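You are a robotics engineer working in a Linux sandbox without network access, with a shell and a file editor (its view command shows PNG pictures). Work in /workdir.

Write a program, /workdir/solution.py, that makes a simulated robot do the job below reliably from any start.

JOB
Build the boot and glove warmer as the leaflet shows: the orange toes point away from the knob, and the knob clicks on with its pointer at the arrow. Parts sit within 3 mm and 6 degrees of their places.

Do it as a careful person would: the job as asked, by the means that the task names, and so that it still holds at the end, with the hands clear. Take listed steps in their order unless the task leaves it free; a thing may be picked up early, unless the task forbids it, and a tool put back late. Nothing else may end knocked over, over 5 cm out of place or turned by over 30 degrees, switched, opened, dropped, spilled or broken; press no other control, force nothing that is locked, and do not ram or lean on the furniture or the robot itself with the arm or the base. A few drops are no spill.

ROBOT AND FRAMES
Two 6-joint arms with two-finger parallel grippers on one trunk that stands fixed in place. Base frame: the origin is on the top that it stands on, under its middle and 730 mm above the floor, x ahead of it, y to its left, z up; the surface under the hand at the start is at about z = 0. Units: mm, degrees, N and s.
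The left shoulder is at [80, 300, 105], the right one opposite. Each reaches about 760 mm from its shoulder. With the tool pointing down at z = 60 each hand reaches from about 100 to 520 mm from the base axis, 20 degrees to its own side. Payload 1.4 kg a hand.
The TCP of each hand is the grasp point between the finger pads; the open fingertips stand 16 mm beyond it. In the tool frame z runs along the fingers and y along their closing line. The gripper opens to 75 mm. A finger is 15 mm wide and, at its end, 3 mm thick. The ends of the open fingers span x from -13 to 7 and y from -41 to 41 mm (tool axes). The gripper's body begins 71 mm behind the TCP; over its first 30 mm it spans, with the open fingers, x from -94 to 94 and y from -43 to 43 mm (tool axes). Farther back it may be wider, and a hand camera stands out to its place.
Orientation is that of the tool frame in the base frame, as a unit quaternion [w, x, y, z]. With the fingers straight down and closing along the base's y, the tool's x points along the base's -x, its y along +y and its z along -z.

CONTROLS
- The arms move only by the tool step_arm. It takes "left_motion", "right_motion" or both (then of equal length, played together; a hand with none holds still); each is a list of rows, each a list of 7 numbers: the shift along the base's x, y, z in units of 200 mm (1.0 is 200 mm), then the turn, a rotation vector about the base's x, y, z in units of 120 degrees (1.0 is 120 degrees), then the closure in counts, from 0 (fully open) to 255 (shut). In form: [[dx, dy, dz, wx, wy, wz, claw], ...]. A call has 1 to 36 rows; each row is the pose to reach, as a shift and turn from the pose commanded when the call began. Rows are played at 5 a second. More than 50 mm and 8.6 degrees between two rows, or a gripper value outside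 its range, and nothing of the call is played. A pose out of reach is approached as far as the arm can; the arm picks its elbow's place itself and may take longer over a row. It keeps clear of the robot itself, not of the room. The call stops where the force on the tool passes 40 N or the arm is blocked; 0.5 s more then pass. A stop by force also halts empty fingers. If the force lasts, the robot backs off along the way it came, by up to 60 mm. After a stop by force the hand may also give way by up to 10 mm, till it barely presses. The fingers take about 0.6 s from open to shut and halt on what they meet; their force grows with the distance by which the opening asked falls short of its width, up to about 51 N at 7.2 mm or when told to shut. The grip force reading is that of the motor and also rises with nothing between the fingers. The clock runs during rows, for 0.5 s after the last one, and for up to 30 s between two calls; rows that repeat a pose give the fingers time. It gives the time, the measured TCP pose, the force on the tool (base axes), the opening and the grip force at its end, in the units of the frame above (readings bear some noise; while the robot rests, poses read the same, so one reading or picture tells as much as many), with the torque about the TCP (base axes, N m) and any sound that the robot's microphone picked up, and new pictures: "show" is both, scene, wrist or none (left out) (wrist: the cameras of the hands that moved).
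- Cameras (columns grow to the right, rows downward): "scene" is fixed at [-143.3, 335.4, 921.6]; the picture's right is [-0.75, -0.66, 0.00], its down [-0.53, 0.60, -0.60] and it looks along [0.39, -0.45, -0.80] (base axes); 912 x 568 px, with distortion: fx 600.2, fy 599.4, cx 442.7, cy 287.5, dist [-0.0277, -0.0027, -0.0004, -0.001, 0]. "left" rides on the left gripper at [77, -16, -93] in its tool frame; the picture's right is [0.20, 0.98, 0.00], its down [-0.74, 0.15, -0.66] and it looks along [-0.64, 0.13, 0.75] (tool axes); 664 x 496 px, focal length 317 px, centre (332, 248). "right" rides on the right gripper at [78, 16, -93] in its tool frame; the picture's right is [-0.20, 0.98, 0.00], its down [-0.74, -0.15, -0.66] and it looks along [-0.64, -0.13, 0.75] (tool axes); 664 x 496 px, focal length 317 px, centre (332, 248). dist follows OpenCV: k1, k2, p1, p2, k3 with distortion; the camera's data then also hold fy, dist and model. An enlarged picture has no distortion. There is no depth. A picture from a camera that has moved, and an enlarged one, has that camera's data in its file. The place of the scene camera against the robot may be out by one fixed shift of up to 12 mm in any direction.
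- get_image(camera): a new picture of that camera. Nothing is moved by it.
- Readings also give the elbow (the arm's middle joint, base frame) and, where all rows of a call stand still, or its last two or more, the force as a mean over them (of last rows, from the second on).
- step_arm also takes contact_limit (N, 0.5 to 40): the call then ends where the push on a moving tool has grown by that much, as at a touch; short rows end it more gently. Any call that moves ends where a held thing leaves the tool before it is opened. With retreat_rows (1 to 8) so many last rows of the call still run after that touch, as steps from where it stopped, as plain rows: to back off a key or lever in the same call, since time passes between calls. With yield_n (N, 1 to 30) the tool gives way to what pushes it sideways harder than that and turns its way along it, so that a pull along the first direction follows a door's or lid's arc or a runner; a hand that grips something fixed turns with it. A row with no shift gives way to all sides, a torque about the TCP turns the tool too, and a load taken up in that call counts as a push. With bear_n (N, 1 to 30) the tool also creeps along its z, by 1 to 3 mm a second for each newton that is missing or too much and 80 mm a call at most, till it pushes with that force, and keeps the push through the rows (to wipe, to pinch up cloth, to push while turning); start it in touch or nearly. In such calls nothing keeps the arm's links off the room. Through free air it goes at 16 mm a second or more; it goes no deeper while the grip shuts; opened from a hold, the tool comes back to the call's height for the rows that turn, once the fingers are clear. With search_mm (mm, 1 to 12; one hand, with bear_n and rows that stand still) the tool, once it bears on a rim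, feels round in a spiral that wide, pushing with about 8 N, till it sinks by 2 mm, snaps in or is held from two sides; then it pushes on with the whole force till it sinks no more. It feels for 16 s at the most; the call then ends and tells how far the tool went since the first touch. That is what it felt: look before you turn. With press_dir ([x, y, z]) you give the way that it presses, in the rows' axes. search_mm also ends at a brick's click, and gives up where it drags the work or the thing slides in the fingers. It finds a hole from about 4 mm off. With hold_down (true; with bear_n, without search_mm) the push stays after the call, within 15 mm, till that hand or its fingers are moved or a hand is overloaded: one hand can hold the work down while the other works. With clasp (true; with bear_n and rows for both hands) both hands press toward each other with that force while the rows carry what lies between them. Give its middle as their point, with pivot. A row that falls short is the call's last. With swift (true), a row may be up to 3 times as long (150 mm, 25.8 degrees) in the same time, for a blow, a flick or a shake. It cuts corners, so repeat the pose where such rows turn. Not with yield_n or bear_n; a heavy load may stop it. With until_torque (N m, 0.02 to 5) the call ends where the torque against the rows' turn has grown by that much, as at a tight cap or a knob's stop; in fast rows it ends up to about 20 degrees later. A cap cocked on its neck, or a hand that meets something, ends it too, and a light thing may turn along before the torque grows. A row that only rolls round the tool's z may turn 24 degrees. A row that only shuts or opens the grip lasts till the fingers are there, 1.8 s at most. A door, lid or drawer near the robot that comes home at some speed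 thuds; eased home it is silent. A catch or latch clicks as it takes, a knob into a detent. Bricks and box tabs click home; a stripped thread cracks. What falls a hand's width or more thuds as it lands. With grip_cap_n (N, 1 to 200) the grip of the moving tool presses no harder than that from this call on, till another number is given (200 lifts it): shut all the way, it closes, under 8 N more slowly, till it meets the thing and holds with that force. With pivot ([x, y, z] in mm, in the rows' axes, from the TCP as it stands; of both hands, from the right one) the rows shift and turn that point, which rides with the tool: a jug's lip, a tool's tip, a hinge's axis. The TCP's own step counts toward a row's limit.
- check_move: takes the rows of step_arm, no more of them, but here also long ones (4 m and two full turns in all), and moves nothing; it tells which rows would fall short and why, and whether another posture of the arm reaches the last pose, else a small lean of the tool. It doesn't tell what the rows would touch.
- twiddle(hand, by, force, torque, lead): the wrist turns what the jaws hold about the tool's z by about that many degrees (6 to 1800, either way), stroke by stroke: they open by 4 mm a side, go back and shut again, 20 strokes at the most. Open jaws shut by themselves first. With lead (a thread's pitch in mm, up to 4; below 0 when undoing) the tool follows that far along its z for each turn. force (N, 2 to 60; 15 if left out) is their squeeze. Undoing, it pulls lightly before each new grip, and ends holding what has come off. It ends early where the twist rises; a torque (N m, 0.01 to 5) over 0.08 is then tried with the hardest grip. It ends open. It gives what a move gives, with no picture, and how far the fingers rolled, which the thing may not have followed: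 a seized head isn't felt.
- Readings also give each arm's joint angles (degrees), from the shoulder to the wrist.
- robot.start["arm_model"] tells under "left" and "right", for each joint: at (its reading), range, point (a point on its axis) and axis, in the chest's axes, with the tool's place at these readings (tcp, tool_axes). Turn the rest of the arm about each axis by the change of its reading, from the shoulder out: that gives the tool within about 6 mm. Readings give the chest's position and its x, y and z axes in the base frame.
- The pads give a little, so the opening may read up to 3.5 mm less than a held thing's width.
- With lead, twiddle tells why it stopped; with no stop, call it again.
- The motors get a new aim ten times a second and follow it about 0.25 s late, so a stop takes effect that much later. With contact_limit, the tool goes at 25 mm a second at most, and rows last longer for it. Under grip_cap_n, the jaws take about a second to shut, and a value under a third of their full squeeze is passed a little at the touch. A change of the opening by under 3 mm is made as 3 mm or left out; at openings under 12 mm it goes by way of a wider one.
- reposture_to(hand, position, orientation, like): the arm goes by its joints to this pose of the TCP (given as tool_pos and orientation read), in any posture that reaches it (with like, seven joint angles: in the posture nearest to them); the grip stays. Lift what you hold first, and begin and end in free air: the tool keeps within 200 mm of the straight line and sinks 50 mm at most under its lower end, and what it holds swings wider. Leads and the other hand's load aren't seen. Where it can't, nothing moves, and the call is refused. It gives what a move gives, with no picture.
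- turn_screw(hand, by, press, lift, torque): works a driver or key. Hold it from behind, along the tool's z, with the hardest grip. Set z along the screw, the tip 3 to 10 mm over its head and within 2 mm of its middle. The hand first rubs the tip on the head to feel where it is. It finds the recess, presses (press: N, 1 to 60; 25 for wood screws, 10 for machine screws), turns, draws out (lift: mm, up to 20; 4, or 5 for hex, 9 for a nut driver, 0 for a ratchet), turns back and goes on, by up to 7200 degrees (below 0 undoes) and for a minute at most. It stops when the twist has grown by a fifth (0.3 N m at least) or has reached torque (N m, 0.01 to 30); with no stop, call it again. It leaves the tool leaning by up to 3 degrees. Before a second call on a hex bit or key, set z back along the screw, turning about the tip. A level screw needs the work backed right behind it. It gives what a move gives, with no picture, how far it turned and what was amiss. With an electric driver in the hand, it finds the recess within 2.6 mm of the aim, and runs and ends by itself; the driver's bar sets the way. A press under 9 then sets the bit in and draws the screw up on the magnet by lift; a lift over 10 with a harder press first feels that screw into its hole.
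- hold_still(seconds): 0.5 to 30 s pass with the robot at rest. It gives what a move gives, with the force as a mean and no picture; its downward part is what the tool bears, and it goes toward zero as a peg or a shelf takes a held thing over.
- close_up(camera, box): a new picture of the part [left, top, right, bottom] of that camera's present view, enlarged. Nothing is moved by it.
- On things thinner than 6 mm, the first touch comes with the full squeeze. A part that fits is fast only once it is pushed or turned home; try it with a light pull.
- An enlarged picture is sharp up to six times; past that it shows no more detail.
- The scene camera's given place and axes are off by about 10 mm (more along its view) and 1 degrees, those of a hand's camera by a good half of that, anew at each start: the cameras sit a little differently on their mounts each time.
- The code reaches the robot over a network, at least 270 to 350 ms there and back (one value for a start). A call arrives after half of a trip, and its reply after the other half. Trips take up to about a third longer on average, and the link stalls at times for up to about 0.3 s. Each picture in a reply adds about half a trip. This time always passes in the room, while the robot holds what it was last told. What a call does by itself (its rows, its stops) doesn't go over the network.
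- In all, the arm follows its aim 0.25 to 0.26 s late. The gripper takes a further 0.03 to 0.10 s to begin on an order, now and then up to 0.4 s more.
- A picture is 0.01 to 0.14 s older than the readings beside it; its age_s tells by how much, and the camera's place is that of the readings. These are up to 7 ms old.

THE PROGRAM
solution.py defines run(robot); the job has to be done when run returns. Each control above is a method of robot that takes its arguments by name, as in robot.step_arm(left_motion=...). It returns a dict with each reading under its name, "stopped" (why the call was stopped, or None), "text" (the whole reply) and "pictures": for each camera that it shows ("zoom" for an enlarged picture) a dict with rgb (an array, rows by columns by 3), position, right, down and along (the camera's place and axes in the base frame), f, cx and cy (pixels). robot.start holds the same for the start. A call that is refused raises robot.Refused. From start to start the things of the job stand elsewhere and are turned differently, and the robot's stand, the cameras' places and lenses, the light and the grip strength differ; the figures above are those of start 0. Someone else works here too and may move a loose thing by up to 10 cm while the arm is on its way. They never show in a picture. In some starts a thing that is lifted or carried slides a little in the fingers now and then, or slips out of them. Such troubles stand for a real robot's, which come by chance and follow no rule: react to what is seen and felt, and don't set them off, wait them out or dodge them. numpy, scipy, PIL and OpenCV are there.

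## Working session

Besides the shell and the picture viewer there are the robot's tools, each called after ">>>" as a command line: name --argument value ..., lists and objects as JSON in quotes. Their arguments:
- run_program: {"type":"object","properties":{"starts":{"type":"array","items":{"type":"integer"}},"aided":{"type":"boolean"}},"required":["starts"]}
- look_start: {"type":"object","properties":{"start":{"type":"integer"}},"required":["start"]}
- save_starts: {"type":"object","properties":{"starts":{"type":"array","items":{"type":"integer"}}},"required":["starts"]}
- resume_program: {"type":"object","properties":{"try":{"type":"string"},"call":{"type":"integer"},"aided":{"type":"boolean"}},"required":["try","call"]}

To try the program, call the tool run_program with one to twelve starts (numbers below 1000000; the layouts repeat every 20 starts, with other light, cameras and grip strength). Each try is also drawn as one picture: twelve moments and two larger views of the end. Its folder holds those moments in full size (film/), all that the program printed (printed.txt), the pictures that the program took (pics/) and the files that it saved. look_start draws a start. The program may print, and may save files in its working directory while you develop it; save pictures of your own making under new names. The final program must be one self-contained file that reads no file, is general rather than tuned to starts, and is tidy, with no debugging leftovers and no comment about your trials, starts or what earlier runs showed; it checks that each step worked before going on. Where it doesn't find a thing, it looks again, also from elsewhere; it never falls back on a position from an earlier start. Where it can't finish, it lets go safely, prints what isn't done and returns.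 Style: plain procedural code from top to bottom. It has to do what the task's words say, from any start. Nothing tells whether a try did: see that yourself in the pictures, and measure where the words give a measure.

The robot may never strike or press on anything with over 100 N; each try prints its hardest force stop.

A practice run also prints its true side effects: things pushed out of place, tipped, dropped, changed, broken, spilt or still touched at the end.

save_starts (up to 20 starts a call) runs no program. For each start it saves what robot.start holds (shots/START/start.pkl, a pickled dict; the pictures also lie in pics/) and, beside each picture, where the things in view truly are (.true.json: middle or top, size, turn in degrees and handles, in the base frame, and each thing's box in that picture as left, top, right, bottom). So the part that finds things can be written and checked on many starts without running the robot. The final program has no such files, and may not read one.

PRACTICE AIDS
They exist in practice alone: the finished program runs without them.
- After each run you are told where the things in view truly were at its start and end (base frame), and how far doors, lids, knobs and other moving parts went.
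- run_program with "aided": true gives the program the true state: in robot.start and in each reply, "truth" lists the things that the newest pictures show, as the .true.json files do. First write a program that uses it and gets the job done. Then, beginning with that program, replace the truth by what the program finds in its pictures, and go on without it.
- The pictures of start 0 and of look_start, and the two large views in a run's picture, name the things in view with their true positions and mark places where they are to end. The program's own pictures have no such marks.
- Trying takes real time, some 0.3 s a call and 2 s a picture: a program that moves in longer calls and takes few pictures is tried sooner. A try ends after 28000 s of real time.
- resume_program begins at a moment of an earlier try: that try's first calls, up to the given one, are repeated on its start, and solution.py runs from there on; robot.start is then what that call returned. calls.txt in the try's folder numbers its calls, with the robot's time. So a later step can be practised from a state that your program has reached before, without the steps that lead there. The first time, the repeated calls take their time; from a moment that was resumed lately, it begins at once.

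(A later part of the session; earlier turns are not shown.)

```bash
cd /workdir && cat src/d_detect.py src/e_motion.py
```

```text
# ---------------------------------------------------------------- finding things by colour
# Maps are seen from above: rows run along x and columns along y.

CELL, MAP_CORNER, MAP_CELLS = 3.0, np.array([-180.0, -930.0]), (310, 620)
MAP_POINTS = np.dstack([*np.meshgrid(*(MAP_CORNER[k] + CELL * np.arange(MAP_CELLS[k]) for k in (0, 1)), indexing='ij'),
                        np.zeros(MAP_CELLS)])
# Colours relative to the table's, from shade to highlight, as logarithms: brightness, red / green, green / blue.
PALETTE = {'table': [(-0.9, 0.08, 0.09), (-0.45, 0.05, 0.06), (-0.1, 0.01, 0.02), (0.15, -0.01, -0.03), (0.3, -0.03, -0.06)],
           'pale': [(-0.75, -0.05, -0.13), (-0.15, -0.05, -0.15), (0.45, -0.07, -0.2)],
           'black': [(-2.9, -0.04, -0.12), (-1.6, -0.03, -0.13), (-0.95, -0.06, -0.18)],
           'blue': [(-1.4, -0.22, -0.34), (-0.9, -0.24, -0.38), (-0.4, -0.23, -0.37), (-0.15, -0.2, -0.3)],
           'orange': [(-1.6, 0.74, 0.4), (-0.75, 0.72, 0.46), (-0.45, 0.57, 0.39), (-0.15, 0.42, 0.31), (0.1, 0.3, 0.18)],
           'yellow': [(-1.2, 0.24, 0.75), (-0.45, 0.15, 0.82), (-0.15, 0.06, 0.76), (0.2, 0.01, 0.5)],
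           'brown': [(-1.8, 0.28, 0.25), (-0.45, 0.26, 0.19)],
           'red': [(-1.6, 1.2, -0.25), (-0.7, 1.1, -0.25), (-0.3, 0.8, -0.2), (0, 0.45, -0.17)],
           'navy': [(-2.2, -0.4, -0.6), (-0.7, -0.5, -0.7)]}
NEEDED = {'base': 1, 'filter': 1, 'knob': 1, 'short tube': 4, 'glove nozzle': 2, 'long tube': 2, 'boot nozzle': 2}


def from_above(view, camera, image, height):
    """The picture as it falls on a level plane, with zeros where the view doesn't reach."""
    points = apply(inverse(camera), MAP_POINTS + (0, 0, height))
    pixels = project(view, points)
    return sample(image, pixels) * (in_picture(view, pixels, 1) & (points[..., 2] > 20)).reshape(
        MAP_CELLS + (1,) * (image.ndim - 2))


def shades(rgb):
    """Brightness and two hues, all as logarithms."""
    logs = np.log(rgb + 14)
    return np.stack([logs.mean(-1) / 2, logs[..., 0] - logs[..., 1], logs[..., 1] - logs[..., 2]], axis=-1)


def table_colour(job, views):
    """The commonest light, warm colour in front of the robot, as it would be without overexposure."""
    pixels = []
    for view in views:
        camera = view_camera(job, view)
        image = view.image * (silhouette(view, placed(inverse(camera), robot_bodies(job, view))) == 0)[..., None]
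        pixels.append(from_above(view, camera, image, 0)[60:190:2, 110:510:2].reshape(-1, 3))
    pixels = np.vstack(pixels)
    hues = shades(pixels)[:, 1:]
    pixels = pixels[(pixels.mean(1) > 60) & (abs(hues[:, 0] - 0.1) < 0.2) & (abs(hues[:, 1] - 0.25) < 0.2)]
    if len(pixels) < 500:
        raise Trouble('the table is not to be seen')
    red, green, blue = np.log(pixels + 4).T
    yellowness = np.median((green - blue)[green <= max(np.log(254), np.percentile(green, 30))])
    alike = abs(green - blue - yellowness - 0.02) < 0.06
    redness = np.median((red - green)[alike & (red <= max(np.log(254), np.percentile(red[alike], 3)))])
    return np.exp(np.median(blue[alike]) + np.array([yellowness + redness, yellowness, 0])) - 4


def colour_chart(table):
    """For a grid of 64 x 64 x 64 colours, how well each one suits each line of the palette."""
    grid = shades(np.stack(np.meshgrid(*[np.arange(2, 256, 4, dtype=np.float32)] * 3, indexing='ij'), axis=-1))
    distances = []
    for line in map(np.array, PALETTE.values()):
        light = np.arange(line[0, 0], line[-1, 0] + 0.01, 0.08)
        red, green = np.interp(light, line[:, 0], line[:, 1]), np.interp(light, line[:, 0], line[:, 2])
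        logs = light[:, None] + np.c_[2 * red + green, green - red, -red - 2 * green] / 3
        samples = shades(np.clip((table + 4) * np.exp(logs) - 4, 0, 255)).astype(np.float32)
        distances.append(np.min([np.linalg.norm(grid - colour, axis=-1) for colour in samples], axis=0))
    weights = np.exp(-np.array(distances) / 0.035)
    return dict(zip(PALETTE, weights / (weights.sum(0) + np.exp(-0.28 / 0.035))))


def colour_masks(view, chart):
    red, green, blue = np.moveaxis(np.clip(view.image / 4, 0, 63).astype(int), -1, 0)
    return {colour: suits[red, green, blue].astype(np.float32) for colour, suits in chart.items()}


def fill(canvas, pixels):
    corners = cv2.convexHull((np.clip(pixels, -5000, 5000) * 16).astype(np.int32))
    cv2.fillConvexPoly(canvas, corners, 1, cv2.LINE_8, 4)


def silhouette(view, bodies):
    """Mask of the pixels covered by bodies that are given in the camera's frame."""
    canvas = np.zeros(view.image.shape[:2], np.uint8)
    for form, T in bodies:
        for part in form.pieces:
            points = apply(T, part.points)
            if points[:, 2].max() > 20:
                fill(canvas, project(view, points[points[:, 2] > -20]))
    return canvas


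def evidence_for(job, view, colours):
    """1 where the view shows these colours unexplained, -1 where it shows table, 0 where it can't tell."""
    bodies = robot_bodies(job, view) + held_bodies(job, view)
    bodies += [body for thing in job.things if not thing.unsure
               for body in placed(thing_pose(job.state, thing), own_bodies(thing))]
    alike = [body for body in bodies if set(body[0].colours) & set(colours)]
    explained = cv2.dilate(silhouette(view, placed(inverse(view_camera(job, view)), alike)), np.ones((5, 5)))
    return sum(view.masks[colour] for colour in colours) * (explained == 0) - view.masks['table']


def match_shadow(evidence, height, eye, points, play):
    """Slide the outline of some clouds of points over a map of evidence. Returns the best score and the shift to it."""
    cells = [((eye + (cloud - eye) * ((eye[2] - height) / (eye[2] - cloud[:, 2:])))[:, :2] - MAP_CORNER) / CELL
             for cloud in points]
    low, high = np.vstack(cells).min(0).astype(int) - 5, np.vstack(cells).max(0).astype(int) + 6
    if np.any(low < play) or np.any(high + play > MAP_CELLS):
        return 0, np.zeros(2)
    inside = np.zeros(high - low, np.float32)
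    for cloud in cells:
        fill(inside, (cloud - low)[:, ::-1])
    ring = cv2.dilate(inside, np.ones((7, 7))) - inside
    window = evidence[low[0] - play:high[0] + play, low[1] - play:high[1] + play]
    filled, around = (cv2.matchTemplate(window, mask / mask.sum(), cv2.TM_CCORR) for mask in (inside, ring))
    scores = np.maximum(filled, 0) ** 0.7 * np.maximum(-around, 0) ** 0.3
    return scores.max(), (np.array(np.unravel_index(scores.argmax(), scores.shape)) - play) * CELL


def candidates(job, view, kind):
    """Places where the colours suggest a thing of this kind, as (score, kind, x, y, heading, stance)."""
    evidence = evidence_for(job, view, SHAPES[kind].colours)
    camera, found = view_camera(job, view), []
    eye = camera[:3, 3]
    size, play, least = (40, 20, 0.35) if kind == 'base' else (7, 8, 0.5)
    for stance, headings in stances(job, kind):
        clouds = [apply(stance @ T, part.points[::1 + len(part.points) // 200])
                  for form, T in [(SHAPES[kind], np.eye(4))] + extras_of(kind, stance) for part in form.pieces]
        middle = (np.vstack(clouds).min(0) + np.vstack(clouds).max(0)) / 2
        if eye[2] < 2 * middle[2] + 50:
            continue
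        above = from_above(view, camera, evidence, middle[2])
        density = cv2.GaussianBlur(cv2.blur(np.maximum(above, 0), (size, size)), (0, 0), 1.5)
        density *= cv2.blur(np.minimum(above, 0), (size + 30, size + 30)) < -0.1
        density *= np.linalg.norm(MAP_POINTS[..., :2] - eye[:2], axis=2) < min(520, 2 * (eye[2] - middle[2]))
        density *= (MAP_POINTS[..., 0] > -90) & (MAP_POINTS[..., 0] < 620)
        for _ in range(60):
            row, column = np.unravel_index(density.argmax(), MAP_CELLS)
            if density[row, column] < 0.4:
                break
            cv2.circle(density, (int(column), int(row)), play + 2, 0, -1)
            trials = []
            for turn in headings:
                T = shift(*MAP_POINTS[row, column]) @ rot_z(turn) @ shift(-middle[0], -middle[1], 0)
                score, move = match_shadow(above, middle[2], eye, [apply(T, cloud) for cloud in clouds], play)
                trials.append((score, turn, *(T[:2, 3] + move)))
                if score < least / 3:
                    break
            _, turn, x, y = max(trials)
            T = shift(x, y, 0) @ rot_z(turn)
            score, move = match_shadow(above, middle[2], eye, [apply(T, cloud) for cloud in clouds], play)
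            if score > least:
                found.append((score, kind, x + move[0], y + move[1], turn, stance))
    return found


def stances(job, kind):
    """The ways in which a thing may rest on the table, each with the headings to be told apart."""
    around = np.arange(0, 360, 15)
    if kind == 'filter':
        return [(shift(0, 0, REST_FLOOR), around[:12])]
    return [(np.eye(4), {'base': around[:12], 'boot nozzle': around}.get(kind, [0]))]


def missing(job, kind):
    """How many things of this kind are yet to be found."""
    known = sum(thing.kind == kind and not thing.unsure for thing in job.things)
    return NEEDED[kind] - known - job.done.count(kind) - (job.held is not None and job.held.kind == kind)


def confirm(job, view, kind, x, y, turn, stance):
    """Enter a candidate as a thing if its edges are in the picture."""
    state, spread, things = job.state, job.spread, job.things
    job.things = [thing for thing in things if not thing.unsure]
    trials = []
    for flip in (0, 180) if kind in ('base', 'boot nozzle') else (0,):
        centre = (SHAPES[kind].low + SHAPES[kind].high) / 2
        dx, dy, _ = apply(rot_z(turn) @ stance, centre) - apply(rot_z(turn + flip) @ stance, centre)
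        thing = add_thing(job, kind, x + dx, y + dy, turn + flip, stance, (40, 40, 20))
        fit = measure_thing(job, view, thing, (8, 8, 8, 2, 2, 6))
        trials.append((fit, thing, job.state, job.spread))
        job.state, job.spread = state, spread
    fit, thing, job.state, job.spread = max(trials, key=lambda trial: trial[0].share)
    job.things = things
    if fit.share < 0.65 or fit.count < (150 if kind == 'base' else 25) or not absorb(job, view, fit):
        job.state, job.spread = state, spread
        return
    doubtful = [other for other in things if other.kind == kind and other.unsure]
    if doubtful:
        old = min(doubtful, key=lambda other: np.linalg.norm((job.state[other.slot] - job.state[thing.slot])[:2]))
        old.slot, old.stance, old.unsure = thing.slot, stance, False
    else:
        job.things.append(thing)


def detect(job, view):
    """Look for the things that are still missing; kinds of like colour compete for each place."""
    wanted = {colour for kind in NEEDED if missing(job, kind) > 0 for colour in SHAPES[kind].colours}
    found = [option for kind in NEEDED if wanted & set(SHAPES[kind].colours) for option in candidates(job, view, kind)]
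    for _, kind, x, y, turn, stance in sorted(found, key=lambda option: -option[0]):
        taken = [job.state[thing.slot][:2] for thing in job.things if not thing.unsure]
        if missing(job, kind) > 0 and all(np.hypot(x - other[0], y - other[1]) > 33 for other in taken):
            confirm(job, view, kind, x, y, turn, stance)


def track(job, view, thing):
    """Measure a known thing again. Returns whether it was seen in its place."""
    form, T = SHAPES[thing.kind], inverse(view_camera(job, view)) @ thing_pose(job.state, thing)
    own = silhouette(view, [(form, T)]) > 0
    if own.sum() < 150 or np.linalg.norm(T[:3, 3]) > 620:
        return False
    fit = measure_thing(job, view, thing)
    others = robot_bodies(job, view) + table_bodies(job, thing) + held_bodies(job, view)
    others += placed(thing_pose(job.state, thing), thing.extras)
    clear = own & (silhouette(view, placed(inverse(view_camera(job, view)), others)) == 0)
    if clear.sum() < 100:
        return False
    coloured = sum(view.masks[colour][clear].mean() for colour in form.colours)
    if fit.share > 0.6 and fit.count > 20 and coloured > 0.35 and absorb(job, view, fit):
        thing.unsure = False
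        if thing.kind == 'knob':
            job.state[thing.slot][2] += pointer_angle(view, fit.pose) or 0
        return True
    corners = project(view, apply(T, form.pieces[0].points))
    if clear.sum() > 0.5 * own.sum() and in_picture(view, corners).mean() > 0.7:
        thing.unsure = True
        if view.masks['table'][clear].mean() > 0.7 and thing.kind != 'base':
            job.things.remove(thing)
    return False


def map_table(job, view):
    """Note where the view shows bare table."""
    camera = view_camera(job, view)
    bare = cv2.erode((view.masks['table'] > 0.25).astype(np.float32), np.ones((3, 3)))
    bare *= silhouette(view, placed(inverse(camera), robot_bodies(job, view)[:1])) == 0
    steep = np.linalg.norm(MAP_POINTS[..., :2] - camera[:2, 3], axis=2) < 2 * camera[2, 3]
    job.bare |= steep & (cv2.blur(from_above(view, camera, bare, 0), (3, 3)) > 0.95)


def study(job, view):
    """Take in all that a view shows of the table. Returns the things that were seen."""
    view.masks = colour_masks(view, job.charts[view.hand])
    job.spread = job.spread + np.diag(([0.04 ** 2] * 6 + [0] * 24) * 2 + [0.1 ** 2] * (len(job.state) - 60))
    seen = [thing for thing in sorted(job.things, key=lambda thing: thing.kind != 'base')
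            if thing.kind in NEEDED and track(job, view, thing)]
    detect(job, view)
    map_table(job, view)
    return seen


# ---------------------------------------------------------------- keeping clear
# The moving arm is covered by balls (x, y, z, radius); all but the fingers' include a safety margin.

FINGER_BALLS = [(1.5, 1.5, 10.5, 5.5), (1, 3, 0, 7), (-11, 2, -1, 6), (-1, 6, -18, 10), (-22, 4, -17, 9),
                (-3, 10, -40, 14), (-25, 9, -40, 14), (-46, 8, -42, 13)]
BODY_BALLS = [(x, y, -80, 20) for x in (-2, -40, -78) for y in (-42, 0, 42)] + [(-44, 0, z, 42) for z in (-115, -150)]
ARM_BALLS = [(1, (0, 0, z), 46) for z in (110, 160, 210, 264)] + [(2, (x, 0, 55), 44) for x in (20, 75, 130, 185)] + [
    (3, (0, 0, 0), 48), (4, (0, 0, 0), 48)]
POSTS = shape([rod((60, y, 0), (60, y, 75), 62) for y in (300, -300)])
FOREIGN_HEIGHTS = (125, 200, 280)
PARKED = np.array([-90.0, -15, 95, 60, 90, 0])


def hand_balls(hand, opening):
    camera = [(77, 16 * SIDE[hand], -93, 24), (45, 10 * SIDE[hand], -102, 15)]
    fingers = [(x, s * (opening / 2 + y), z, r) for x, y, z, r in FINGER_BALLS for s in (1, -1)]
    return np.array(fingers + camera + BODY_BALLS)


def held_balls(held):
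    """Balls that cover the part in the hand, in the tool's frame."""
    form = SHAPES[held.kind]
    radius = (form.high - form.low).min() / 2
    spans = [np.linspace(low + radius, high - radius, 1 + int((high - low - 2 * radius) / radius + 0.9))
             for low, high in zip(form.low, form.high)]
    centres = np.stack(np.meshgrid(*spans), axis=-1).reshape(-1, 3)
    return np.c_[apply(held.pose, centres), np.full(len(centres), 1.3 * radius)]


def foreign_map(job):
    """Cells taken by wide things that are no part of the job: where no table was seen and no part stands."""
    unknown = (~job.bare & (MAP_POINTS[..., 0] > 170)).astype(np.uint8)
    for form, T in table_bodies(job):
        for part in form.pieces:
            cells = (apply(T, part.points)[:, 1::-1] - MAP_CORNER[::-1]) / CELL
            hull = cv2.convexHull(cells.astype(np.int32))
            cv2.fillConvexPoly(unknown, hull, 0)
            cv2.polylines(unknown, [hull], True, 0, 16)
    unknown = cv2.morphologyEx(unknown, cv2.MORPH_CLOSE, np.ones((5, 5)))
    return cv2.morphologyEx(unknown, cv2.MORPH_OPEN, np.ones((25, 25))) > 0


def surroundings(job, hand, but=None, parked=False):
    """What this arm has to keep clear of. Foreign things are taken to be the taller the farther off they are."""
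    bodies = table_bodies(job, but) + [(STAND, np.eye(4)), (POSTS, np.eye(4))]
    bodies += placed(thing_pose(job.state, but), but.extras) if but else []
    other_arm = true_links(job.state, OTHER[hand], PARKED if parked else job.q[OTHER[hand]])
    bodies.append((arm_shape(other_arm, True), np.eye(4)))
    foreign = foreign_map(job)
    free = [~foreign | (MAP_POINTS[..., 0] < start) for start in (0, 485, 530)]
    fields = [CELL * np.minimum(cv2.distanceTransform(cells.astype(np.uint8), cv2.DIST_L2, 5), 999) for cells in free]
    return SimpleNamespace(bodies=bodies, fields=fields)


def room_around(scene, points, table=True):
    """Distance from each point to the nearest obstacle, correct up to some 100 mm."""
    cells = np.clip(np.round((points[:, :2] - MAP_CORNER) / CELL).astype(int), 0, np.array(MAP_CELLS) - 1)
    room = points[:, 2].copy() if table else np.full(len(points), 999.0)
    for field, height in zip(scene.fields, FOREIGN_HEIGHTS):
        room = np.minimum(room, np.hypot(field[cells[:, 0], cells[:, 1]], np.maximum(points[:, 2] - height, 0)))
    tree = cKDTree(points, balanced_tree=False, compact_nodes=False)
    for form, T in scene.bodies:
        for part in form.pieces:
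            near = np.array(tree.query_ball_point(apply(T, part.centre), part.radius + 90), int)
            near = near[np.linalg.norm(points[near] - apply(T, part.centre), axis=1) - part.radius < room[near]]
            beyond = apply(inverse(T), points[near]).astype(np.float32) @ FACETS.T.astype(np.float32)
            room[near] = np.minimum(room[near], (beyond - part.reach.astype(np.float32)).max(1, initial=-99))
    return room


def clearances(job, hand, q, balls, scene):
    """Gap to the nearest obstacle for each row of joint readings and each ball of the hand and the arm."""
    links = true_links(job.state, hand, q)
    centres = apply(links[-1], balls[:, :3])
    along = np.clip(np.einsum('nbk,nk->nb', centres - links[1][:, None, :3, 3], links[1][:, :3, 2]), 0, UPPER_ARM)
    axis = links[1][:, None, :3, 3] + along[..., None] * links[1][:, None, :3, 2]
    to_upper_arm = np.linalg.norm(centres - axis, axis=2) - 44
    centres = np.concatenate([centres] + [apply(links[link], [centre]) for link, centre, _ in ARM_BALLS], axis=1)
    room = room_around(scene, centres.reshape(-1, 3)).reshape(centres.shape[:2])
    room[:, :len(balls)] = np.minimum(room[:, :len(balls)], to_upper_arm)
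    return room - np.r_[balls[:, 3], [radius for _, _, radius in ARM_BALLS]]


def stop_costs(job, hand, stops, balls, scene, margin):
    """Cost of each series of tool poses, given along the first axis; infinite where one can't be taken."""
    q = joints_for(job.state, hand, stops)
    room = joint_room(q).min(0)
    costs = np.full(room.shape, np.inf)
    fine = room > margin
    if fine.any():
        gaps = clearances(job, hand, q[:, fine].reshape(-1, 6), balls, scene).reshape(len(stops), fine.sum(), -1).min(0)
        twisted = np.abs(q[0][fine][:, 4:] - (90, 0)) @ (0.012, 0.005)
        costs[fine] = np.where(gaps.min(1) > margin - 3, 3 * np.exp(-gaps / 7).sum(1) + 4 * np.exp(-room[fine] / 5) + twisted, np.inf)
    return costs


def raised_joints(job, hand, q, rise):
    """The same hand position higher up, with the fingers leaning outward as far as that takes."""
    T = true_tool(job.state, hand, q)
    outward = rot_z(SIDE[hand] * q[0])
    leaning = outward @ rot_y(-np.arange(0, 70, 5)) @ inverse(outward)
    options = joints_for(job.state, hand, shift(*T[:3, 3] + (0, 0, rise)) @ leaning @ shift(*-T[:3, 3]) @ T)
    return options[joint_room(options) > 2][:1]


def find_route(job, hand, goal):
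    """Joint readings from the present ones to the goal, between which the arm can move evenly."""
    start, scene = job.q[hand], surroundings(job, hand)
    balls = hand_balls(hand, job.opening[hand])
    if job.held and job.held.hand == hand:
        balls = np.vstack([balls, held_balls(job.held)])
    nodes = [start, goal] + [q for end in (start, goal) for rise in (50, 120, 210) for q in raised_joints(job, hand, end, rise)]
    for share in (0, 0.5, 1):
        turn, *_, roll = start + share * (goal - start)
        nodes.append(np.array([turn, -15, 95, 60, 90, roll]))
    random = np.random.default_rng(0)
    for _ in range(3):
        points = np.array(nodes)
        first, second = np.triu_indices(len(points), 1)
        legs = points[first] + np.linspace(0, 1, 26)[:, None, None] * (points[second] - points[first])
        gaps = clearances(job, hand, legs.reshape(-1, 6), balls, scene).reshape(*legs.shape[:2], -1)
        allowed = np.minimum(gaps[[0, -1], 0].min(0) - 2, 4)
        tools = true_tool(job.state, hand, legs)
        lengths = np.sum(np.tensordot((1, 3), gap(tools[1:], tools[:-1]), 1), axis=0)
        graph = np.zeros((len(points), len(points)))
        graph[first, second] = (40 + lengths) * (1 + 25 * np.exp(-gaps.min(2) / 12).mean(0)) * np.all(gaps > allowed, axis=(0, 2))
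        previous = dijkstra(graph, False, 1, return_predecessors=True)[1]
        if previous[0] >= 0:
            route = [0]
            while route[-1] != 1:
                route.append(previous[route[-1]])
            return points[route]
        guesses = points[random.integers(len(points), size=60)] + random.normal(size=(60, 6)) * (15, 15, 15, 20, 20, 30)
        guesses = guesses[joint_room(guesses) > 2]
        nodes += list(guesses[np.argsort(-clearances(job, hand, guesses, balls, scene).min(1))[:8]])
    raise Trouble(f'the {hand} arm has no clear way')


# ---------------------------------------------------------------- moving and looking

def note_reply(job, reply):
    job.reply = reply
    job.q = {hand: read_joints(reply, hand) for hand in SIDE}
    return reply


def play_rows(job, hand, poses, **options):
    """One call that takes the tool's pose reading through these poses."""
    now = tool_pose(hand, job.q[hand])
    shifts = (poses[:, :3, 3] - now[:3, 3]) / 200
    turns = Rotation.from_matrix(poses[:, :3, :3] @ now[:3, :3].T).as_rotvec(degrees=True) / 120
    closure = 255 if job.gripping[hand] else round(255 * (1 - job.opening[hand] / 75))
    rows = np.c_[shifts, turns, np.full(len(poses), closure)].tolist()
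    return note_reply(job, job.robot.step_arm(**{hand + '_motion': rows}, **options))


def stay(job, hand, rows, **options):
    return play_rows(job, hand, np.array([tool_pose(hand, job.q[hand])] * rows), **options)


def follow(job, hand, route):
    """Move evenly in the joints from each set of readings to the next."""
    job.play[hand] = np.zeros(6)
    for goal in route:
        fine = tool_pose(hand, np.linspace(job.q[hand], goal, 41))
        distance, angle = gap(fine[1:], fine[:-1])
        steps = int(40 * max(distance.max() / 40, angle.max() / 7.5)) + 1
        poses = tool_pose(hand, np.linspace(job.q[hand], goal, steps + 1)[1:])
        for chunk in np.array_split(poses, 1 + (steps - 1) // 22):
            if play_rows(job, hand, chunk)['stopped'] or gap(tool_pose(hand, job.q[hand]), chunk[-1])[0] > 25:
                raise Trouble(f'the {hand} arm was held up on its way')


def travel(job, hand, goal):
    """Go to these joint readings by a clear way, with the other arm parked."""
    for arm, q in ((OTHER[hand], PARKED), (hand, goal)):
        if abs(job.q[arm] - q).max() > (8 if arm != hand else 0.3):
            follow(job, arm, find_route(job, arm, q)[1:])


def hand_pose(job, hand):
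    return true_tool(job.state, hand, job.q[hand] + job.play[hand])


def slide(job, hand, T, step=20, **options):
    """Move the tool in a straight line to the true pose T, by so many mm a row."""
    q = joints_for(job.state, hand, T) - job.play[hand]
    if joint_room(q) < -1.5:
        raise Trouble(f'a pose is out of the {hand} arm\'s reach')
    now = tool_pose(hand, job.q[hand])
    twist = to_twist(inverse(now) @ tool_pose(hand, q))
    steps = min(36, 1 + int(max(np.linalg.norm(twist[:3]) / step, np.linalg.norm(twist[3:]) / 5)))
    return play_rows(job, hand, now @ from_twist(np.linspace(0, 1, steps + 1)[1:, None] * twist), **options)


def settle(job, hand, T, within, point=(0, 0, 0)):
    """Correct the tool's pose until this point of it is so near its place."""
    for _ in range(5):
        now = hand_pose(job, hand)
        if np.linalg.norm((apply(now, point) - apply(T, point)) * (1, 1, 0.5)) < within and gap(now, T)[1] < 0.5 + within:
            return
        slide(job, hand, T)


def set_opening(job, hand, opening):
    job.opening[hand], job.gripping[hand] = opening, False
    stay(job, hand, 3)


def take_view(job, hand):
    return make_view(stay(job, hand, 1, show='wrist')['pictures'][hand], job.reply, hand)


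def look(job, hand):
    """Take a picture with this hand and study it."""
    view = take_view(job, hand)
    if job.held and job.held.hand == hand:
        measure_held(job, view)
    view.seen = study(job, view)
    job.play[hand] = view.q - job.q[hand]
    return view
```

```bash
cd /workdir && cat src/f_task.py src/z_debug.py dev/off.py dev/e8.py tmp/v.py
```

```text
# ---------------------------------------------------------------- choosing how to hold a part
# A hold is the tool's pose in the part's frame. For each kind of part, in the leaflet's order: where
# and how wide it is gripped, the sides it can be gripped from, the turns that leave it the same,
# how deep it goes onto its seats, and those seats in the base's frame.

def part_facts(height, width, sides, turns, depth, seats):
    tilts = np.r_[-36:70:6]
    holds = shift(0, 0, height) @ rot_z(np.array(sides))[:, None] @ rot_y(-tilts) @ TOOL_DOWN
    return SimpleNamespace(height=height, width=width, opening=width + 22, holds=holds.reshape(-1, 4, 4),
                           turns=rot_z(np.array(turns)), depth=depth, seats=seats)


def seats_at(places, height):
    return [shift(x, y, height) for x, y in places]


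AROUND = np.arange(0, 360, 15)
PARTS = {
    'filter': part_facts(61, 12, [90], [0, 180], 40, [shift(SLOT_X, 0, 20)]),
    'knob': part_facts(20, 30, AROUND, [0], 11.5, [shift(SHAFT_X, 0, DECK) @ rot_z(180)]),
    'short tube': part_facts(50, 42, [0], AROUND, 18, seats_at(FRONT_SEATS + REAR_SEATS, DECK)),
    'glove nozzle': part_facts(20, 42, [0], AROUND, 18, seats_at(FRONT_SEATS, DECK + 70)),
    'long tube': part_facts(72, 42, [0], AROUND, 18, seats_at(REAR_SEATS, DECK + 70)),
    'boot nozzle': part_facts(36, 42, [0, 180], [0], 18, seats_at(REAR_SEATS, DECK + 170)),
}
HOVER = 18


def station_costs(job, hand, kind, places, holds, scene, margin=3):
    """For each place of a part and each hold, the cost of working there and the best pose of the tool."""
    part = PARTS[kind]
    tools = np.array(places)[:, None, None] @ part.turns[:, None] @ holds
    stops = np.array([tools, shift(0, 0, part.depth + HOVER) @ tools])
    costs = stop_costs(job, hand, stops, hand_balls(hand, part.opening), scene, margin)
    costs += 0.02 * lean(tools @ TOOL_DOWN) + 25 * np.maximum(holds[:, 2, 0], 0)
    return costs.min(1), np.take_along_axis(tools, costs.argmin(1)[:, None, :, None, None], 1)[:, 0]


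def seat_costs(job, hand, kind, seats, holds, scene, margin=3):
    return station_costs(job, hand, kind, thing_pose(job.state, job.base) @ np.array(seats), holds, scene, margin)


def free_places(job, kind, scene):
    """A choice of poses in which a part could be stood on the table."""
    x, y = job.random.uniform((90, -480), (440, 480), (600, 2)).T
    reach = np.abs([SHAPES[kind].low[:2], SHAPES[kind].high[:2]]).max()
    free = room_around(scene, np.c_[x, y, np.full(len(x), 30)], False) > reach + 25
    places = shift(x, y, 0) @ rot_z(job.random.uniform(0, 360, len(x)))
    return places[free][:60 if len(PARTS[kind].turns) > 2 else 400]


def onward_costs(job, kind, seats, places, but):
    """For each hand, the cost of each hold at each place; and what it costs to bring the part home from there."""
    holds, at_places, onward = PARTS[kind].holds, {}, []
    for hand in SIDE:
        scene = surroundings(job, hand, but, parked=True)
        at_places[hand] = station_costs(job, hand, kind, places, holds, scene)[0]
        onward.append((at_places[hand] + seat_costs(job, hand, kind, seats, holds, scene)[0].min(0)).min(1))
    return at_places, np.min(onward, axis=0)


def choose_pick(job, kind, seats):
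    """The thing, hand and hold that lead to a seat most easily, if need be by way of a place on the table."""
    holds, options = PARTS[kind].holds, []
    things = [thing for thing in job.things if thing.kind == kind and not thing.unsure]
    for detour in (False, True):
        if detour:
            places = free_places(job, kind, surroundings(job, 'left', parked=True))
            at_places, onward = onward_costs(job, kind, seats, places, None)
        for hand in SIDE:
            if detour:
                ahead = (at_places[hand] + np.minimum(onward, 200)[:, None]).min(0) + 10
            else:
                ahead = seat_costs(job, hand, kind, seats, holds, surroundings(job, hand, parked=True))[0].min(0)
            for thing in things:
                place = thing_pose(job.state, thing)
                costs, tools = station_costs(job, hand, kind, [place], holds, surroundings(job, hand, thing, parked=True))
                best = np.argmin(costs[0] + ahead)
                options.append((costs[0, best] + ahead[best] + 5 * thing.failures, thing, hand, inverse(place) @ tools[0, best]))
        cost, *choice = min(options, key=lambda option: option[0])
        if cost < (np.inf if detour else 25):
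            return choice
    raise Trouble(f'no hand can take a {kind}')


def choose_goal(job, seats):
    """Where the held part goes: a seat and its pose there, or else None and a pose on the table."""
    hand, kind, hold = job.held.hand, job.held.kind, inverse(job.held.pose)[None]
    scene = surroundings(job, hand, parked=True)
    costs, tools = seat_costs(job, hand, kind, seats, hold, scene, 0.5)
    if costs.min() < 45:
        return costs.argmin(), tools[costs.argmin(), 0] @ job.held.pose
    places = free_places(job, kind, scene)
    costs, tools = station_costs(job, hand, kind, places, hold, scene)
    costs = costs[:, 0] + np.minimum(onward_costs(job, kind, seats, places, None)[1], 200)
    if costs.min() == np.inf:
        raise Trouble(f'there is no place to put the {kind}')
    return None, tools[costs.argmin(), 0] @ job.held.pose


# ---------------------------------------------------------------- handling a part

def standoff(job, hand, kind, tool):
    """A height over a grip at which the fingers clear the part, or as near to that as the arm can."""
    part = PARTS[kind]
    heights = np.linspace(part.depth + HOVER, max(part.depth + HOVER, SHAPES[kind].high[2] - part.height + 36), 8)
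    within = joint_room(joints_for(job.state, hand, shift(0, 0, heights) @ tool)) > 2
    return heights[within].max(initial=heights[0])


def pick(job, thing, hand, hold):
    """Take a thing from the table, unless it is no longer where it was."""
    kind, part = thing.kind, PARTS[thing.kind]
    planned = thing_pose(job.state, thing)
    height = standoff(job, hand, kind, planned @ hold)
    job.opening[hand] = part.opening
    travel(job, hand, joints_for(job.state, hand, shift(0, 0, height) @ planned @ hold))
    for height in (height - 18, 0):
        seen = look(job, hand).seen
        if thing not in seen or max(gap(planned, thing_pose(job.state, thing))) > 12:
            thing.unsure |= thing not in seen
            return
        tool = shift(0, 0, height) @ thing_pose(job.state, thing) @ hold
        slide(job, hand, tool, 15)
        settle(job, hand, tool, 1.5)
    look(job, hand)
    job.gripping[hand] = True
    width = stay(job, hand, 5)[hand + '_grip_width']
    if not part.width - 4.5 < width < part.width + 2:
        thing.failures += 1
        let_go(job, hand, kind)
        return
    if thing.extras:
        thing.kind, thing.stance, thing.extras = 'rest', np.eye(4), []
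    else:
        job.things.remove(thing)
    job.held = SimpleNamespace(kind=kind, hand=hand, pose=inverse(hold), unslipped=inverse(hold))
    job.opening[hand] = part.width
    slide(job, hand, shift(0, 0, part.depth + HOVER) @ hand_pose(job, hand), 12)
    look(job, hand)


def let_go(job, hand, kind):
    job.held = None
    set_opening(job, hand, PARTS[kind].opening)
    tool = hand_pose(job, hand)
    slide(job, hand, shift(0, 0, standoff(job, hand, kind, tool)) @ tool, 15)


def held_pose(job):
    return hand_pose(job, job.held.hand) @ job.held.pose


def bring(job, goal, within, step=10):
    """Move the held part in a straight line to this pose."""
    tool = goal @ inverse(job.held.pose)
    slide(job, job.held.hand, tool, step)
    settle(job, job.held.hand, tool, within, job.held.pose[:3, 3])


def carry(job, goal):
    travel(job, job.held.hand, joints_for(job.state, job.held.hand, goal @ inverse(job.held.pose)))
    look(job, job.held.hand)


def set_down(job, goal):
    hand, kind = job.held.hand, job.held.kind
    carry(job, shift(0, 0, PARTS[kind].depth + HOVER) @ goal)
    bring(job, shift(0, 0, 8) @ goal, 1.5)
    look(job, hand)
    bring(job, goal, 1, 4)
    place = held_pose(job)
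    job.things.append(add_thing(job, kind, *place[:2, 3], heading(place), np.eye(4), (3, 3, 3)))
    let_go(job, hand, kind)
    look(job, hand)


def push_home(job, goal):
    """Put the held part on its seat; the goal is its pose there in the base's frame."""
    hand, kind = job.held.hand, job.held.kind
    part = PARTS[kind]

    def above(height):
        return thing_pose(job.state, job.base) @ shift(0, 0, height) @ goal

    carry(job, above(part.depth + HOVER))
    for height in (part.depth + 10, part.depth + 5):
        bring(job, above(height), 0.7)
        look(job, hand)
    bring(job, above(part.depth + 3), 0.5)
    stay(job, hand, 15, bear_n=10, press_dir=[0, 0, -1])
    look(job, hand)
    stay(job, hand, 15, bear_n=28, press_dir=[0, 0, -1], search_mm=3)
    look(job, hand)
    job.base.extras.append((SHAPES[kind], goal))
    job.done.append(kind)
    let_go(job, hand, kind)
    look(job, hand)
    return True


# ---------------------------------------------------------------- the job

SURVEY = np.array([[-14.0, -43, 111, 82, 107, -88], [14, -25, 119, 40, 25, 106], [19, -21, 116, 66, 33, 101],
                   [-64, -8, 97, 55, 51, 99], [-89, -40, 113, 82, 67, 105], [-130, -29, 101, 81, 57, 112]])


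def survey(job):
    """Look over the whole table with both hands, from high above everything on it."""
    views = []
    for hand in SIDE:
        x, y, _ = tool_pose(hand, job.q[hand])[:3, 3]
        raised = shift(x, y, 200) @ rot_z(SIDE[hand] * job.q[hand][0]) @ rot_y(-22) @ TOOL_DOWN
        follow(job, hand, [solve_joints(hand, raised)])
        for q in SURVEY:
            follow(job, hand, [q])
            views.append(take_view(job, hand))
            calibrate_on_fingers(job, views[-1])
        job.charts[hand] = colour_chart(table_colour(job, views[-len(SURVEY):]))
    for _ in range(2):
        job.bare[:] = False
        for view in views:
            study(job, view)
    job.base = next(thing for thing in job.things if thing.kind == 'base')


def install(job, kind):
    """Fill all the seats for one kind of part."""
    seats = job.seats[kind]
    for _ in range(8 * len(seats)):
        if job.held is None:
            pick(job, *choose_pick(job, kind, seats))
            continue
        seat, goal = choose_goal(job, seats)
        if seat is None:
            set_down(job, goal)
        elif push_home(job, inverse(thing_pose(job.state, job.base)) @ goal):
            del seats[seat]
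            if not seats:
                return
    raise Trouble(f'a {kind} could not be fitted')


def new_job(robot):
    job = SimpleNamespace(robot=robot, state=np.tile(ARM_MEAN, 2), spread=np.diag(np.tile(ARM_SPREAD, 2) ** 2),
                          things=[], base=None, held=None, done=[], charts={}, bare=np.zeros(MAP_CELLS, bool),
                          play={hand: np.zeros(6) for hand in SIDE}, opening=dict.fromkeys(SIDE, 75.0),
                          gripping=dict.fromkeys(SIDE, False), seats={kind: list(part.seats) for kind, part in PARTS.items()},
                          random=np.random.default_rng(0))
    note_reply(job, robot.start)
    return job


def run(robot):
    job = new_job(robot)
    survey(job)
    for kind in PARTS:
        if job.seats[kind]:
            install(job, kind)


# ================================================================ DEBUG ONLY
import pickle, time, sys, traceback, copy
np.set_printoptions(precision=1, suppress=True, linewidth=200)
DBG = SimpleNamespace(n=0, job=None, looks=0, truth=[], log=open('trace.txt', 'w'), fits=[], calls=open('calls.pkl', 'wb'), zoom=False, resume=None)
_KIND = {'air filter': 'filter', 'timer knob': 'knob', 'filter rest': 'rest', 'warmer base': 'base'}


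def say(*a, loud=False):
    print(*a, file=DBG.log, flush=True)
    if loud:
        print(*a)


class Spy:
    def __init__(self, robot):
        self._r, self.start, self.Refused = robot, robot.start, robot.Refused

    def __getattr__(self, name):
        def call(**kw):
            r = getattr(self._r, name)(**kw)
            DBG.n += 1
            pickle.dump((DBG.n, name, kw, {k: v for k, v in r.items() if k not in ('pictures',)}), DBG.calls); DBG.calls.flush()
            if 'truth' in r and r.get('pictures'):
                DBG.truth = r['truth']
            if name == 'step_arm':
                h = 'left' if 'left_motion' in kw else 'right'
                job = DBG.job
                T = true_tool(job.state, h, read_joints(r, h) + job.play[h])
                o = {k: v for k, v in kw.items() if 'motion' not in k}
                extra = [l for l in r['text'].split('\n') if not l.startswith(('left_', 'right_', 'chest', 't:', 'truth', 'stopped')) and 'joints allow' not in l and len(l) < 400 and l]
                s = ''
                if job.held and job.held.hand == h and job.base:
                    P = inverse(thing_pose(job.state, job.base)) @ T @ job.held.pose
                    s = 'part %s' % P[:3, 3]
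                say('  c%d t%.1f %s n%d' % (DBG.n, r['t'], h[0], len(kw[h + '_motion'])), T[:3, 3], s, 'F', np.array(r[h + '_ft_force']), 'w', r[h + '_grip_width'], ' '.join('%s=%s' % kv for kv in o.items() if kv[0] not in ('press_dir', 'show')), (r['stopped'] or '')[:110], ' | '.join(extra)[:300] if 'show' not in o else '')
            return r
        return call


def snapshot(job):
    return {k: v for k, v in vars(job).items() if k not in ('robot', 'reply', 'charts')}


_fit_pose = fit_pose
def fit_pose(*a):
    r = _fit_pose(*a)
    DBG.fits.append(r)
    return r


def truth_of(kind, T):
    c = apply(T, (SHAPES[kind].low + SHAPES[kind].high) / 2)
    o = [(np.linalg.norm(c - t['centre']), i) for i, t in enumerate(DBG.truth) if _KIND.get(t['name'], t['name']) == kind]
    if not o:
        return ''
    t = DBG.truth[min(o)[1]]
    return 'est-true %s true %s yaw %s tilt %s' % (c - t['centre'], t['centre'], t['yaw'], t['tilt'])


_take_view = take_view
def take_view(job, hand):
    view = _take_view(job, hand)
    DBG.looks += 1
    pic = job.reply['pictures'][hand]
    reply = {k: v for k, v in job.reply.items() if k not in ('pictures', 'text')}
    call, zoom = DBG.n, None
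    if DBG.zoom and job.held:
        z = job.robot.close_up(camera=hand, box=[170, 60, 500, 306])['pictures']['zoom']
        zoom = dict(z, rgb=cv2.imencode('.png', z['rgb'])[1])
    pickle.dump(dict(job=snapshot(job), hand=hand, call=call, zoom=zoom, reply=reply, picture={k: v for k, v in pic.items() if k != 'rgb'},
                     jpg=cv2.imencode('.png', pic['rgb'])[1], tables=getattr(DBG, 'tables', None)), open('look%03d.pkl' % DBG.looks, 'wb'))
    return view


_table_colour = table_colour
def table_colour(job, views):
    t = _table_colour(job, views)
    DBG.tables = {**getattr(DBG, 'tables', {}), views[0].hand: t}
    return t


_look = look
def look(job, hand, *a, **k):
    DBG.fits = []
    t0 = time.process_time()
    view = _look(job, hand, *a, **k)
    say(' LOOK %d %.1fs seen' % (DBG.looks, time.process_time() - t0), [t.kind[:2] for t in view.seen], 'shares', ' '.join('%.2f/%d' % (f.share, f.count) for f in DBG.fits[:7]), 'play', np.array2string(job.play[hand], precision=2), 'unsure', [t.kind for t in job.things if t.unsure])
    if job.held and job.held.hand == hand:
        P = held_pose(job)
        B = inverse(thing_pose(job.state, job.base)) @ P
        say('   held slip', to_twist(job.held.pose @ inverse(job.held.unslipped)), 'in base', B[:3, 3], 'axis', np.degrees(B[:2, 2]), 'head %.1f' % heading(B), truth_of(job.held.kind, P))
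    if DBG.truth and job.base:
        say('   base', job.state[job.base.slot], truth_of('base', thing_pose(job.state, job.base)))
    return view


def traced(name, text):
    inner = globals()[name]

    def outer(job, *a, **k):
        say('%s c%d' % (name.upper(), DBG.n), text(job, *a))
        t0 = time.process_time()
        r = inner(job, *a, **k)
        if name.startswith('choose'):
            say('  (%.1fs)' % (time.process_time() - t0))
        return r
    globals()[name] = outer


traced('pick', lambda job, thing, hand, hold: '%s %s at %s tilt %.0f' % (thing.kind, hand, job.state[thing.slot], lean(hold @ TOOL_DOWN)))
traced('set_down', lambda job, goal: goal[:3, 3])
traced('push_home', lambda job, goal: '%s %s' % (job.held.kind, goal[:3, 3]))
traced('choose_pick', lambda job, kind, seats: kind)
traced('choose_goal', lambda job, seats: '')
_new_job = new_job
def new_job(robot):
    DBG.job = _new_job(Spy(robot))
    return DBG.job


_survey = survey
def survey(job):
    if DBG.resume:
        d = pickle.load(open(DBG.resume, 'rb'))
        vars(job).update(d['job'])
        DBG.tables, DBG.n = d['tables'], d['call']
        job.charts = {h: colour_chart(t) for h, t in d['tables'].items()}
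        look(job, d['hand'])
        return
    _survey(job)
    for t in job.things:
        say('THING', t.kind, job.state[t.slot], '?' * t.unsure)
    say('missing', {k: missing(job, k) for k in NEEDED if missing(job, k)})


_run = run
def run(robot):
    t0 = time.time()
    try:
        _run(robot)
    except Exception:
        say(traceback.format_exc()[-900:], loud=True)
    say('done', DBG.job.done, 'calls', DBG.n, 'looks', DBG.looks, 'real %.0f s' % (time.time() - t0), 'cpu %.0f' % time.process_time(), loud=True)
import sys,pickle,time;sys.path.insert(0,'/workdir/dev')
import lib;from lib import *
np.set_printoptions(precision=1,suppress=True,linewidth=170)
def newjob():
    return SimpleNamespace(state=np.tile(ARM_MEAN,2),spread=np.diag(np.tile(ARM_SPREAD,2)**2),things=[],done=[],held=None,charts={},bare=np.zeros(MAP_CELLS,bool))
def survey_log(run):
    L=pickle.load(open(f'/workdir/runs/{run}/log.pkl','rb'));V=[]
    for k,d,kw in L:
        if k=='go' and d['pictures']:
            h=kw['h'];v=make_view(d['pictures'][h],d,h);V.append(v)
    return V,L[-1][2]['truth']
def draw(v,fits,k=2,gamma=.7):
    im=cv2.resize((255*(np.clip(v.image,0,255)/255)**gamma).astype('u1')[...,::-1],None,fx=k,fy=k,interpolation=cv2.INTER_CUBIC)
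    for f in fits:
        if not hasattr(f,'edges'): continue
        P,uv,n=edges_in_view(v,f.pose,f.edges)
        for u,m,g in zip((uv+.5)*k-.5,n,f.good):
            cv2.circle(im,tuple((u*16).astype(int)),16,(0,255,0) if g else (0,0,255),-1,cv2.LINE_AA,4)
    return im
def classes(v):
    C=dict(table=(120,170,190),pale=(255,255,255),black=(0,0,0),blue=(200,80,0),orange=(0,110,255),yellow=(0,255,255),brown=(20,60,110),red=(0,0,200),navy=(100,0,0))
    im=sum(v.masks[k][...,None]*np.array(c) for k,c in C.items())+(1-sum(v.masks.values()))[...,None]*np.array((200,0,200))
    return im.clip(0,255).astype('u1')
FITS=[]
_fp=lib.fit_pose
def fp(*a):
    r=_fp(*a);r.view=a[0];FITS.append(r);return r
lib.fit_pose=fp
RUNS=['006_start%d'%i for i in (23,24,27,31,35,38,19,0)]
KIND={'air filter':'filter','timer knob':'knob','filter rest':'rest','warmer base':'base'}
def true_part(t):
    k=KIND.get(t['name'],t['name'])
    if k not in SHAPES: return None
    turn={'base':90,'filter':90,'rest':90,'boot nozzle':90,'knob':-90}.get(k,0)
    T=shift(*t['centre'][:2],t['foot_top_z'][0])@rot_z(t['yaw']+turn)
    if k=='boot nozzle': T=T@shift(-15.5,0,0)
    return SimpleNamespace(kind=k,pose=T)
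def wrap(a,p=360): return (a+p/2)%p-p/2
def compare(job,tr):
    P=[p for p in map(true_part,tr) if p and p.kind!='rest'];s='';used=[]
    for p in P:
        c=[(np.linalg.norm(job.state[t.slot][:2]-p.pose[:2,3]),i) for i,t in enumerate(job.things) if t.kind==p.kind]
        if not c or min(c)[0]>35: s+=' MISS[%s %s]'%(p.kind,p.pose[:2,3]);continue
        d,i=min(c);used.append(i);t=job.things[i];s+=' %s%s:%.0f'%(p.kind[:2],'?'*t.unsure,d)
        if p.kind in('base','boot nozzle','filter'): s+='/%.0f'%wrap(job.state[t.slot][2]-heading(p.pose),180 if p.kind=='filter' else 360)
    for i,t in enumerate(job.things):
        if i not in used: s+=' FALSE[%s %s]'%(t.kind,job.state[t.slot])
    return s
def mapim(job):
    im=np.where(job.bare[...,None],(150,200,220),(60,60,60)).astype('u1')
    for f,T in table_bodies(job):
        for p in f.pieces: cv2.polylines(im,[cv2.convexHull(((apply(T,p.points)[:,:2]-MAP_CORNER)/CELL)[:,::-1].astype('i4'))],True,(0,0,255))
    return im[::-1,::-1]
_CH={}
def load_look(run,n):
    import glob
    d=pickle.load(open(glob.glob(f'/workdir/runs/{run}*/look%03d.pkl'%n)[0],'rb'));job=SimpleNamespace(**d['job']);job.charts={}
    for h,t in (d['tables'] or {}).items():
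        if tuple(t) not in _CH: _CH[tuple(t)]=colour_chart(t)
        job.charts[h]=_CH[tuple(t)]
    for t in job.things:
        t.extras=[(SHAPES[min(SHAPES,key=lambda k:abs(SHAPES[k].high-f.high).sum())],T) for f,T in t.extras]
    pic=dict(d['picture'],rgb=cv2.imdecode(d['jpg'],1));job.reply=d['reply']
    v=make_view(pic,d['reply'],d['hand']);v.rgb=pic['rgb'];v.pic=pic;v.call=d['call'];v.reply=d['reply']
    return job,v
def redo(job,v):
    FITS.clear();lib.take_view=lambda job,hand:v
    lib.look(job,v.hand);return list(FITS)


def push_home(job, goal):
    hand, kind = job.held.hand, job.held.kind
    part = PARTS[kind]
    R = np.random.default_rng(int(job.state[job.base.slot][1] ** 2))

    def above(height, dx=0, dy=0):
        return thing_pose(job.state, job.base) @ shift(dx, dy, height) @ goal

    def where():
        return apply(inverse(thing_pose(job.state, job.base)) @ held_pose(job), np.zeros(3)) - goal[:3, 3]

    DBG.zoom = True
    carry(job, above(part.depth + HOVER))
    DBG.zoom = False
    for mode in ['plain'] * 10 + ['search4', 'search7', 'tilt', 'tilt'] * 3:
        d = (0, 0) if mode == 'plain' else 1.8 * rot_z(R.uniform(0, 360))[:2, 0]
        if mode == 'tilt':
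            side = -np.sign(held_pose(job)[1, 3] - hand_pose(job, hand)[1, 3] + 1e-6)
            lean_ = lambda T, a, back: T @ shift(0, back, 0) @ rot_x(a)
            sgn = R.choice([-1, 1])
            start = lambda h: above(h + 5, *d) @ shift(0, 4 * sgn, 0) @ rot_x(8 * sgn)
        else:
            start = lambda h: above(h, *d)
        slide(job, hand, start(part.depth + 6) @ inverse(job.held.pose), 8)
        look(job, hand)
        slide(job, hand, start(part.depth + 3) @ inverse(job.held.pose), 2)
        w0 = where()
        if mode == 'plain':
            stay(job, hand, 8, bear_n=6, press_dir=[0, 0, -1])
        elif mode == 'tilt':
            T = tool_pose(hand, job.q[hand])
            xs = [0, 0, 0, 1, 2, 3, 4, 3, 2, 1, 0, -1, -2, -3, -4, -3, -2, -1, 0]
            play_rows(job, hand, np.array([shift(x, 0, 0) @ T for x in xs]), bear_n=5, press_dir=[0, 0, -1])
            look(job, hand)
            w0 = where()
            slide(job, hand, above(w0[2]) @ shift(0, -1.5 * sgn, 0) @ inverse(job.held.pose), 1.0, bear_n=5, press_dir=[0, 0, -1])
            stay(job, hand, 5, bear_n=6, press_dir=[0, 0, -1])
        else:
            stay(job, hand, 5, bear_n=10, press_dir=[0, 0, -1], search_mm=int(mode[-1]))
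        w1 = where()
        look(job, hand)
        say('TRIAL', mode, np.array(d), 'before', w0, 'read', w1, 'seen', where(), 'IN' if where()[2] < part.depth - 6 else '--', loud=True)
        z = where()[2]
        slide(job, hand, shift(0, 0, part.depth + 7 - z) @ hand_pose(job, hand), 8)
    raise Trouble('end of trials')
import sys;sys.path.insert(0,'dev')
from off import *
# usage: v.py run n[:x0,y0,x1,y1] ... ; k scale
run=sys.argv[1];ims=[];k=float(sys.argv[2]);raw='raw' in sys.argv
for a in sys.argv[3:]:
    if a=='raw': continue
    n,*box=a.split(':');job,v=load_look(run,int(n));F=[] if raw else redo(job,v)
    if raw: v.image=v.rgb.astype('f4')
    im=draw(v,F,k)
    if box: x0,y0,x1,y1=[int(int(x)*k) for x in box[0].split(',')];im=im[y0:y1,x0:x1]
    ims.append(im)
H=max(i.shape[0] for i in ims);W=max(i.shape[1] for i in ims)
ims=[np.pad(i,((0,H-i.shape[0]),(0,W-i.shape[1]),(0,0))) for i in ims];c=max(1,min(len(ims),1500//W))
ims+=[0*ims[0]]*(-len(ims)%c)
cv2.imwrite('tmp/b.png',np.vstack([np.hstack(ims[i:i+c]) for i in range(0,len(ims),c)]))
```

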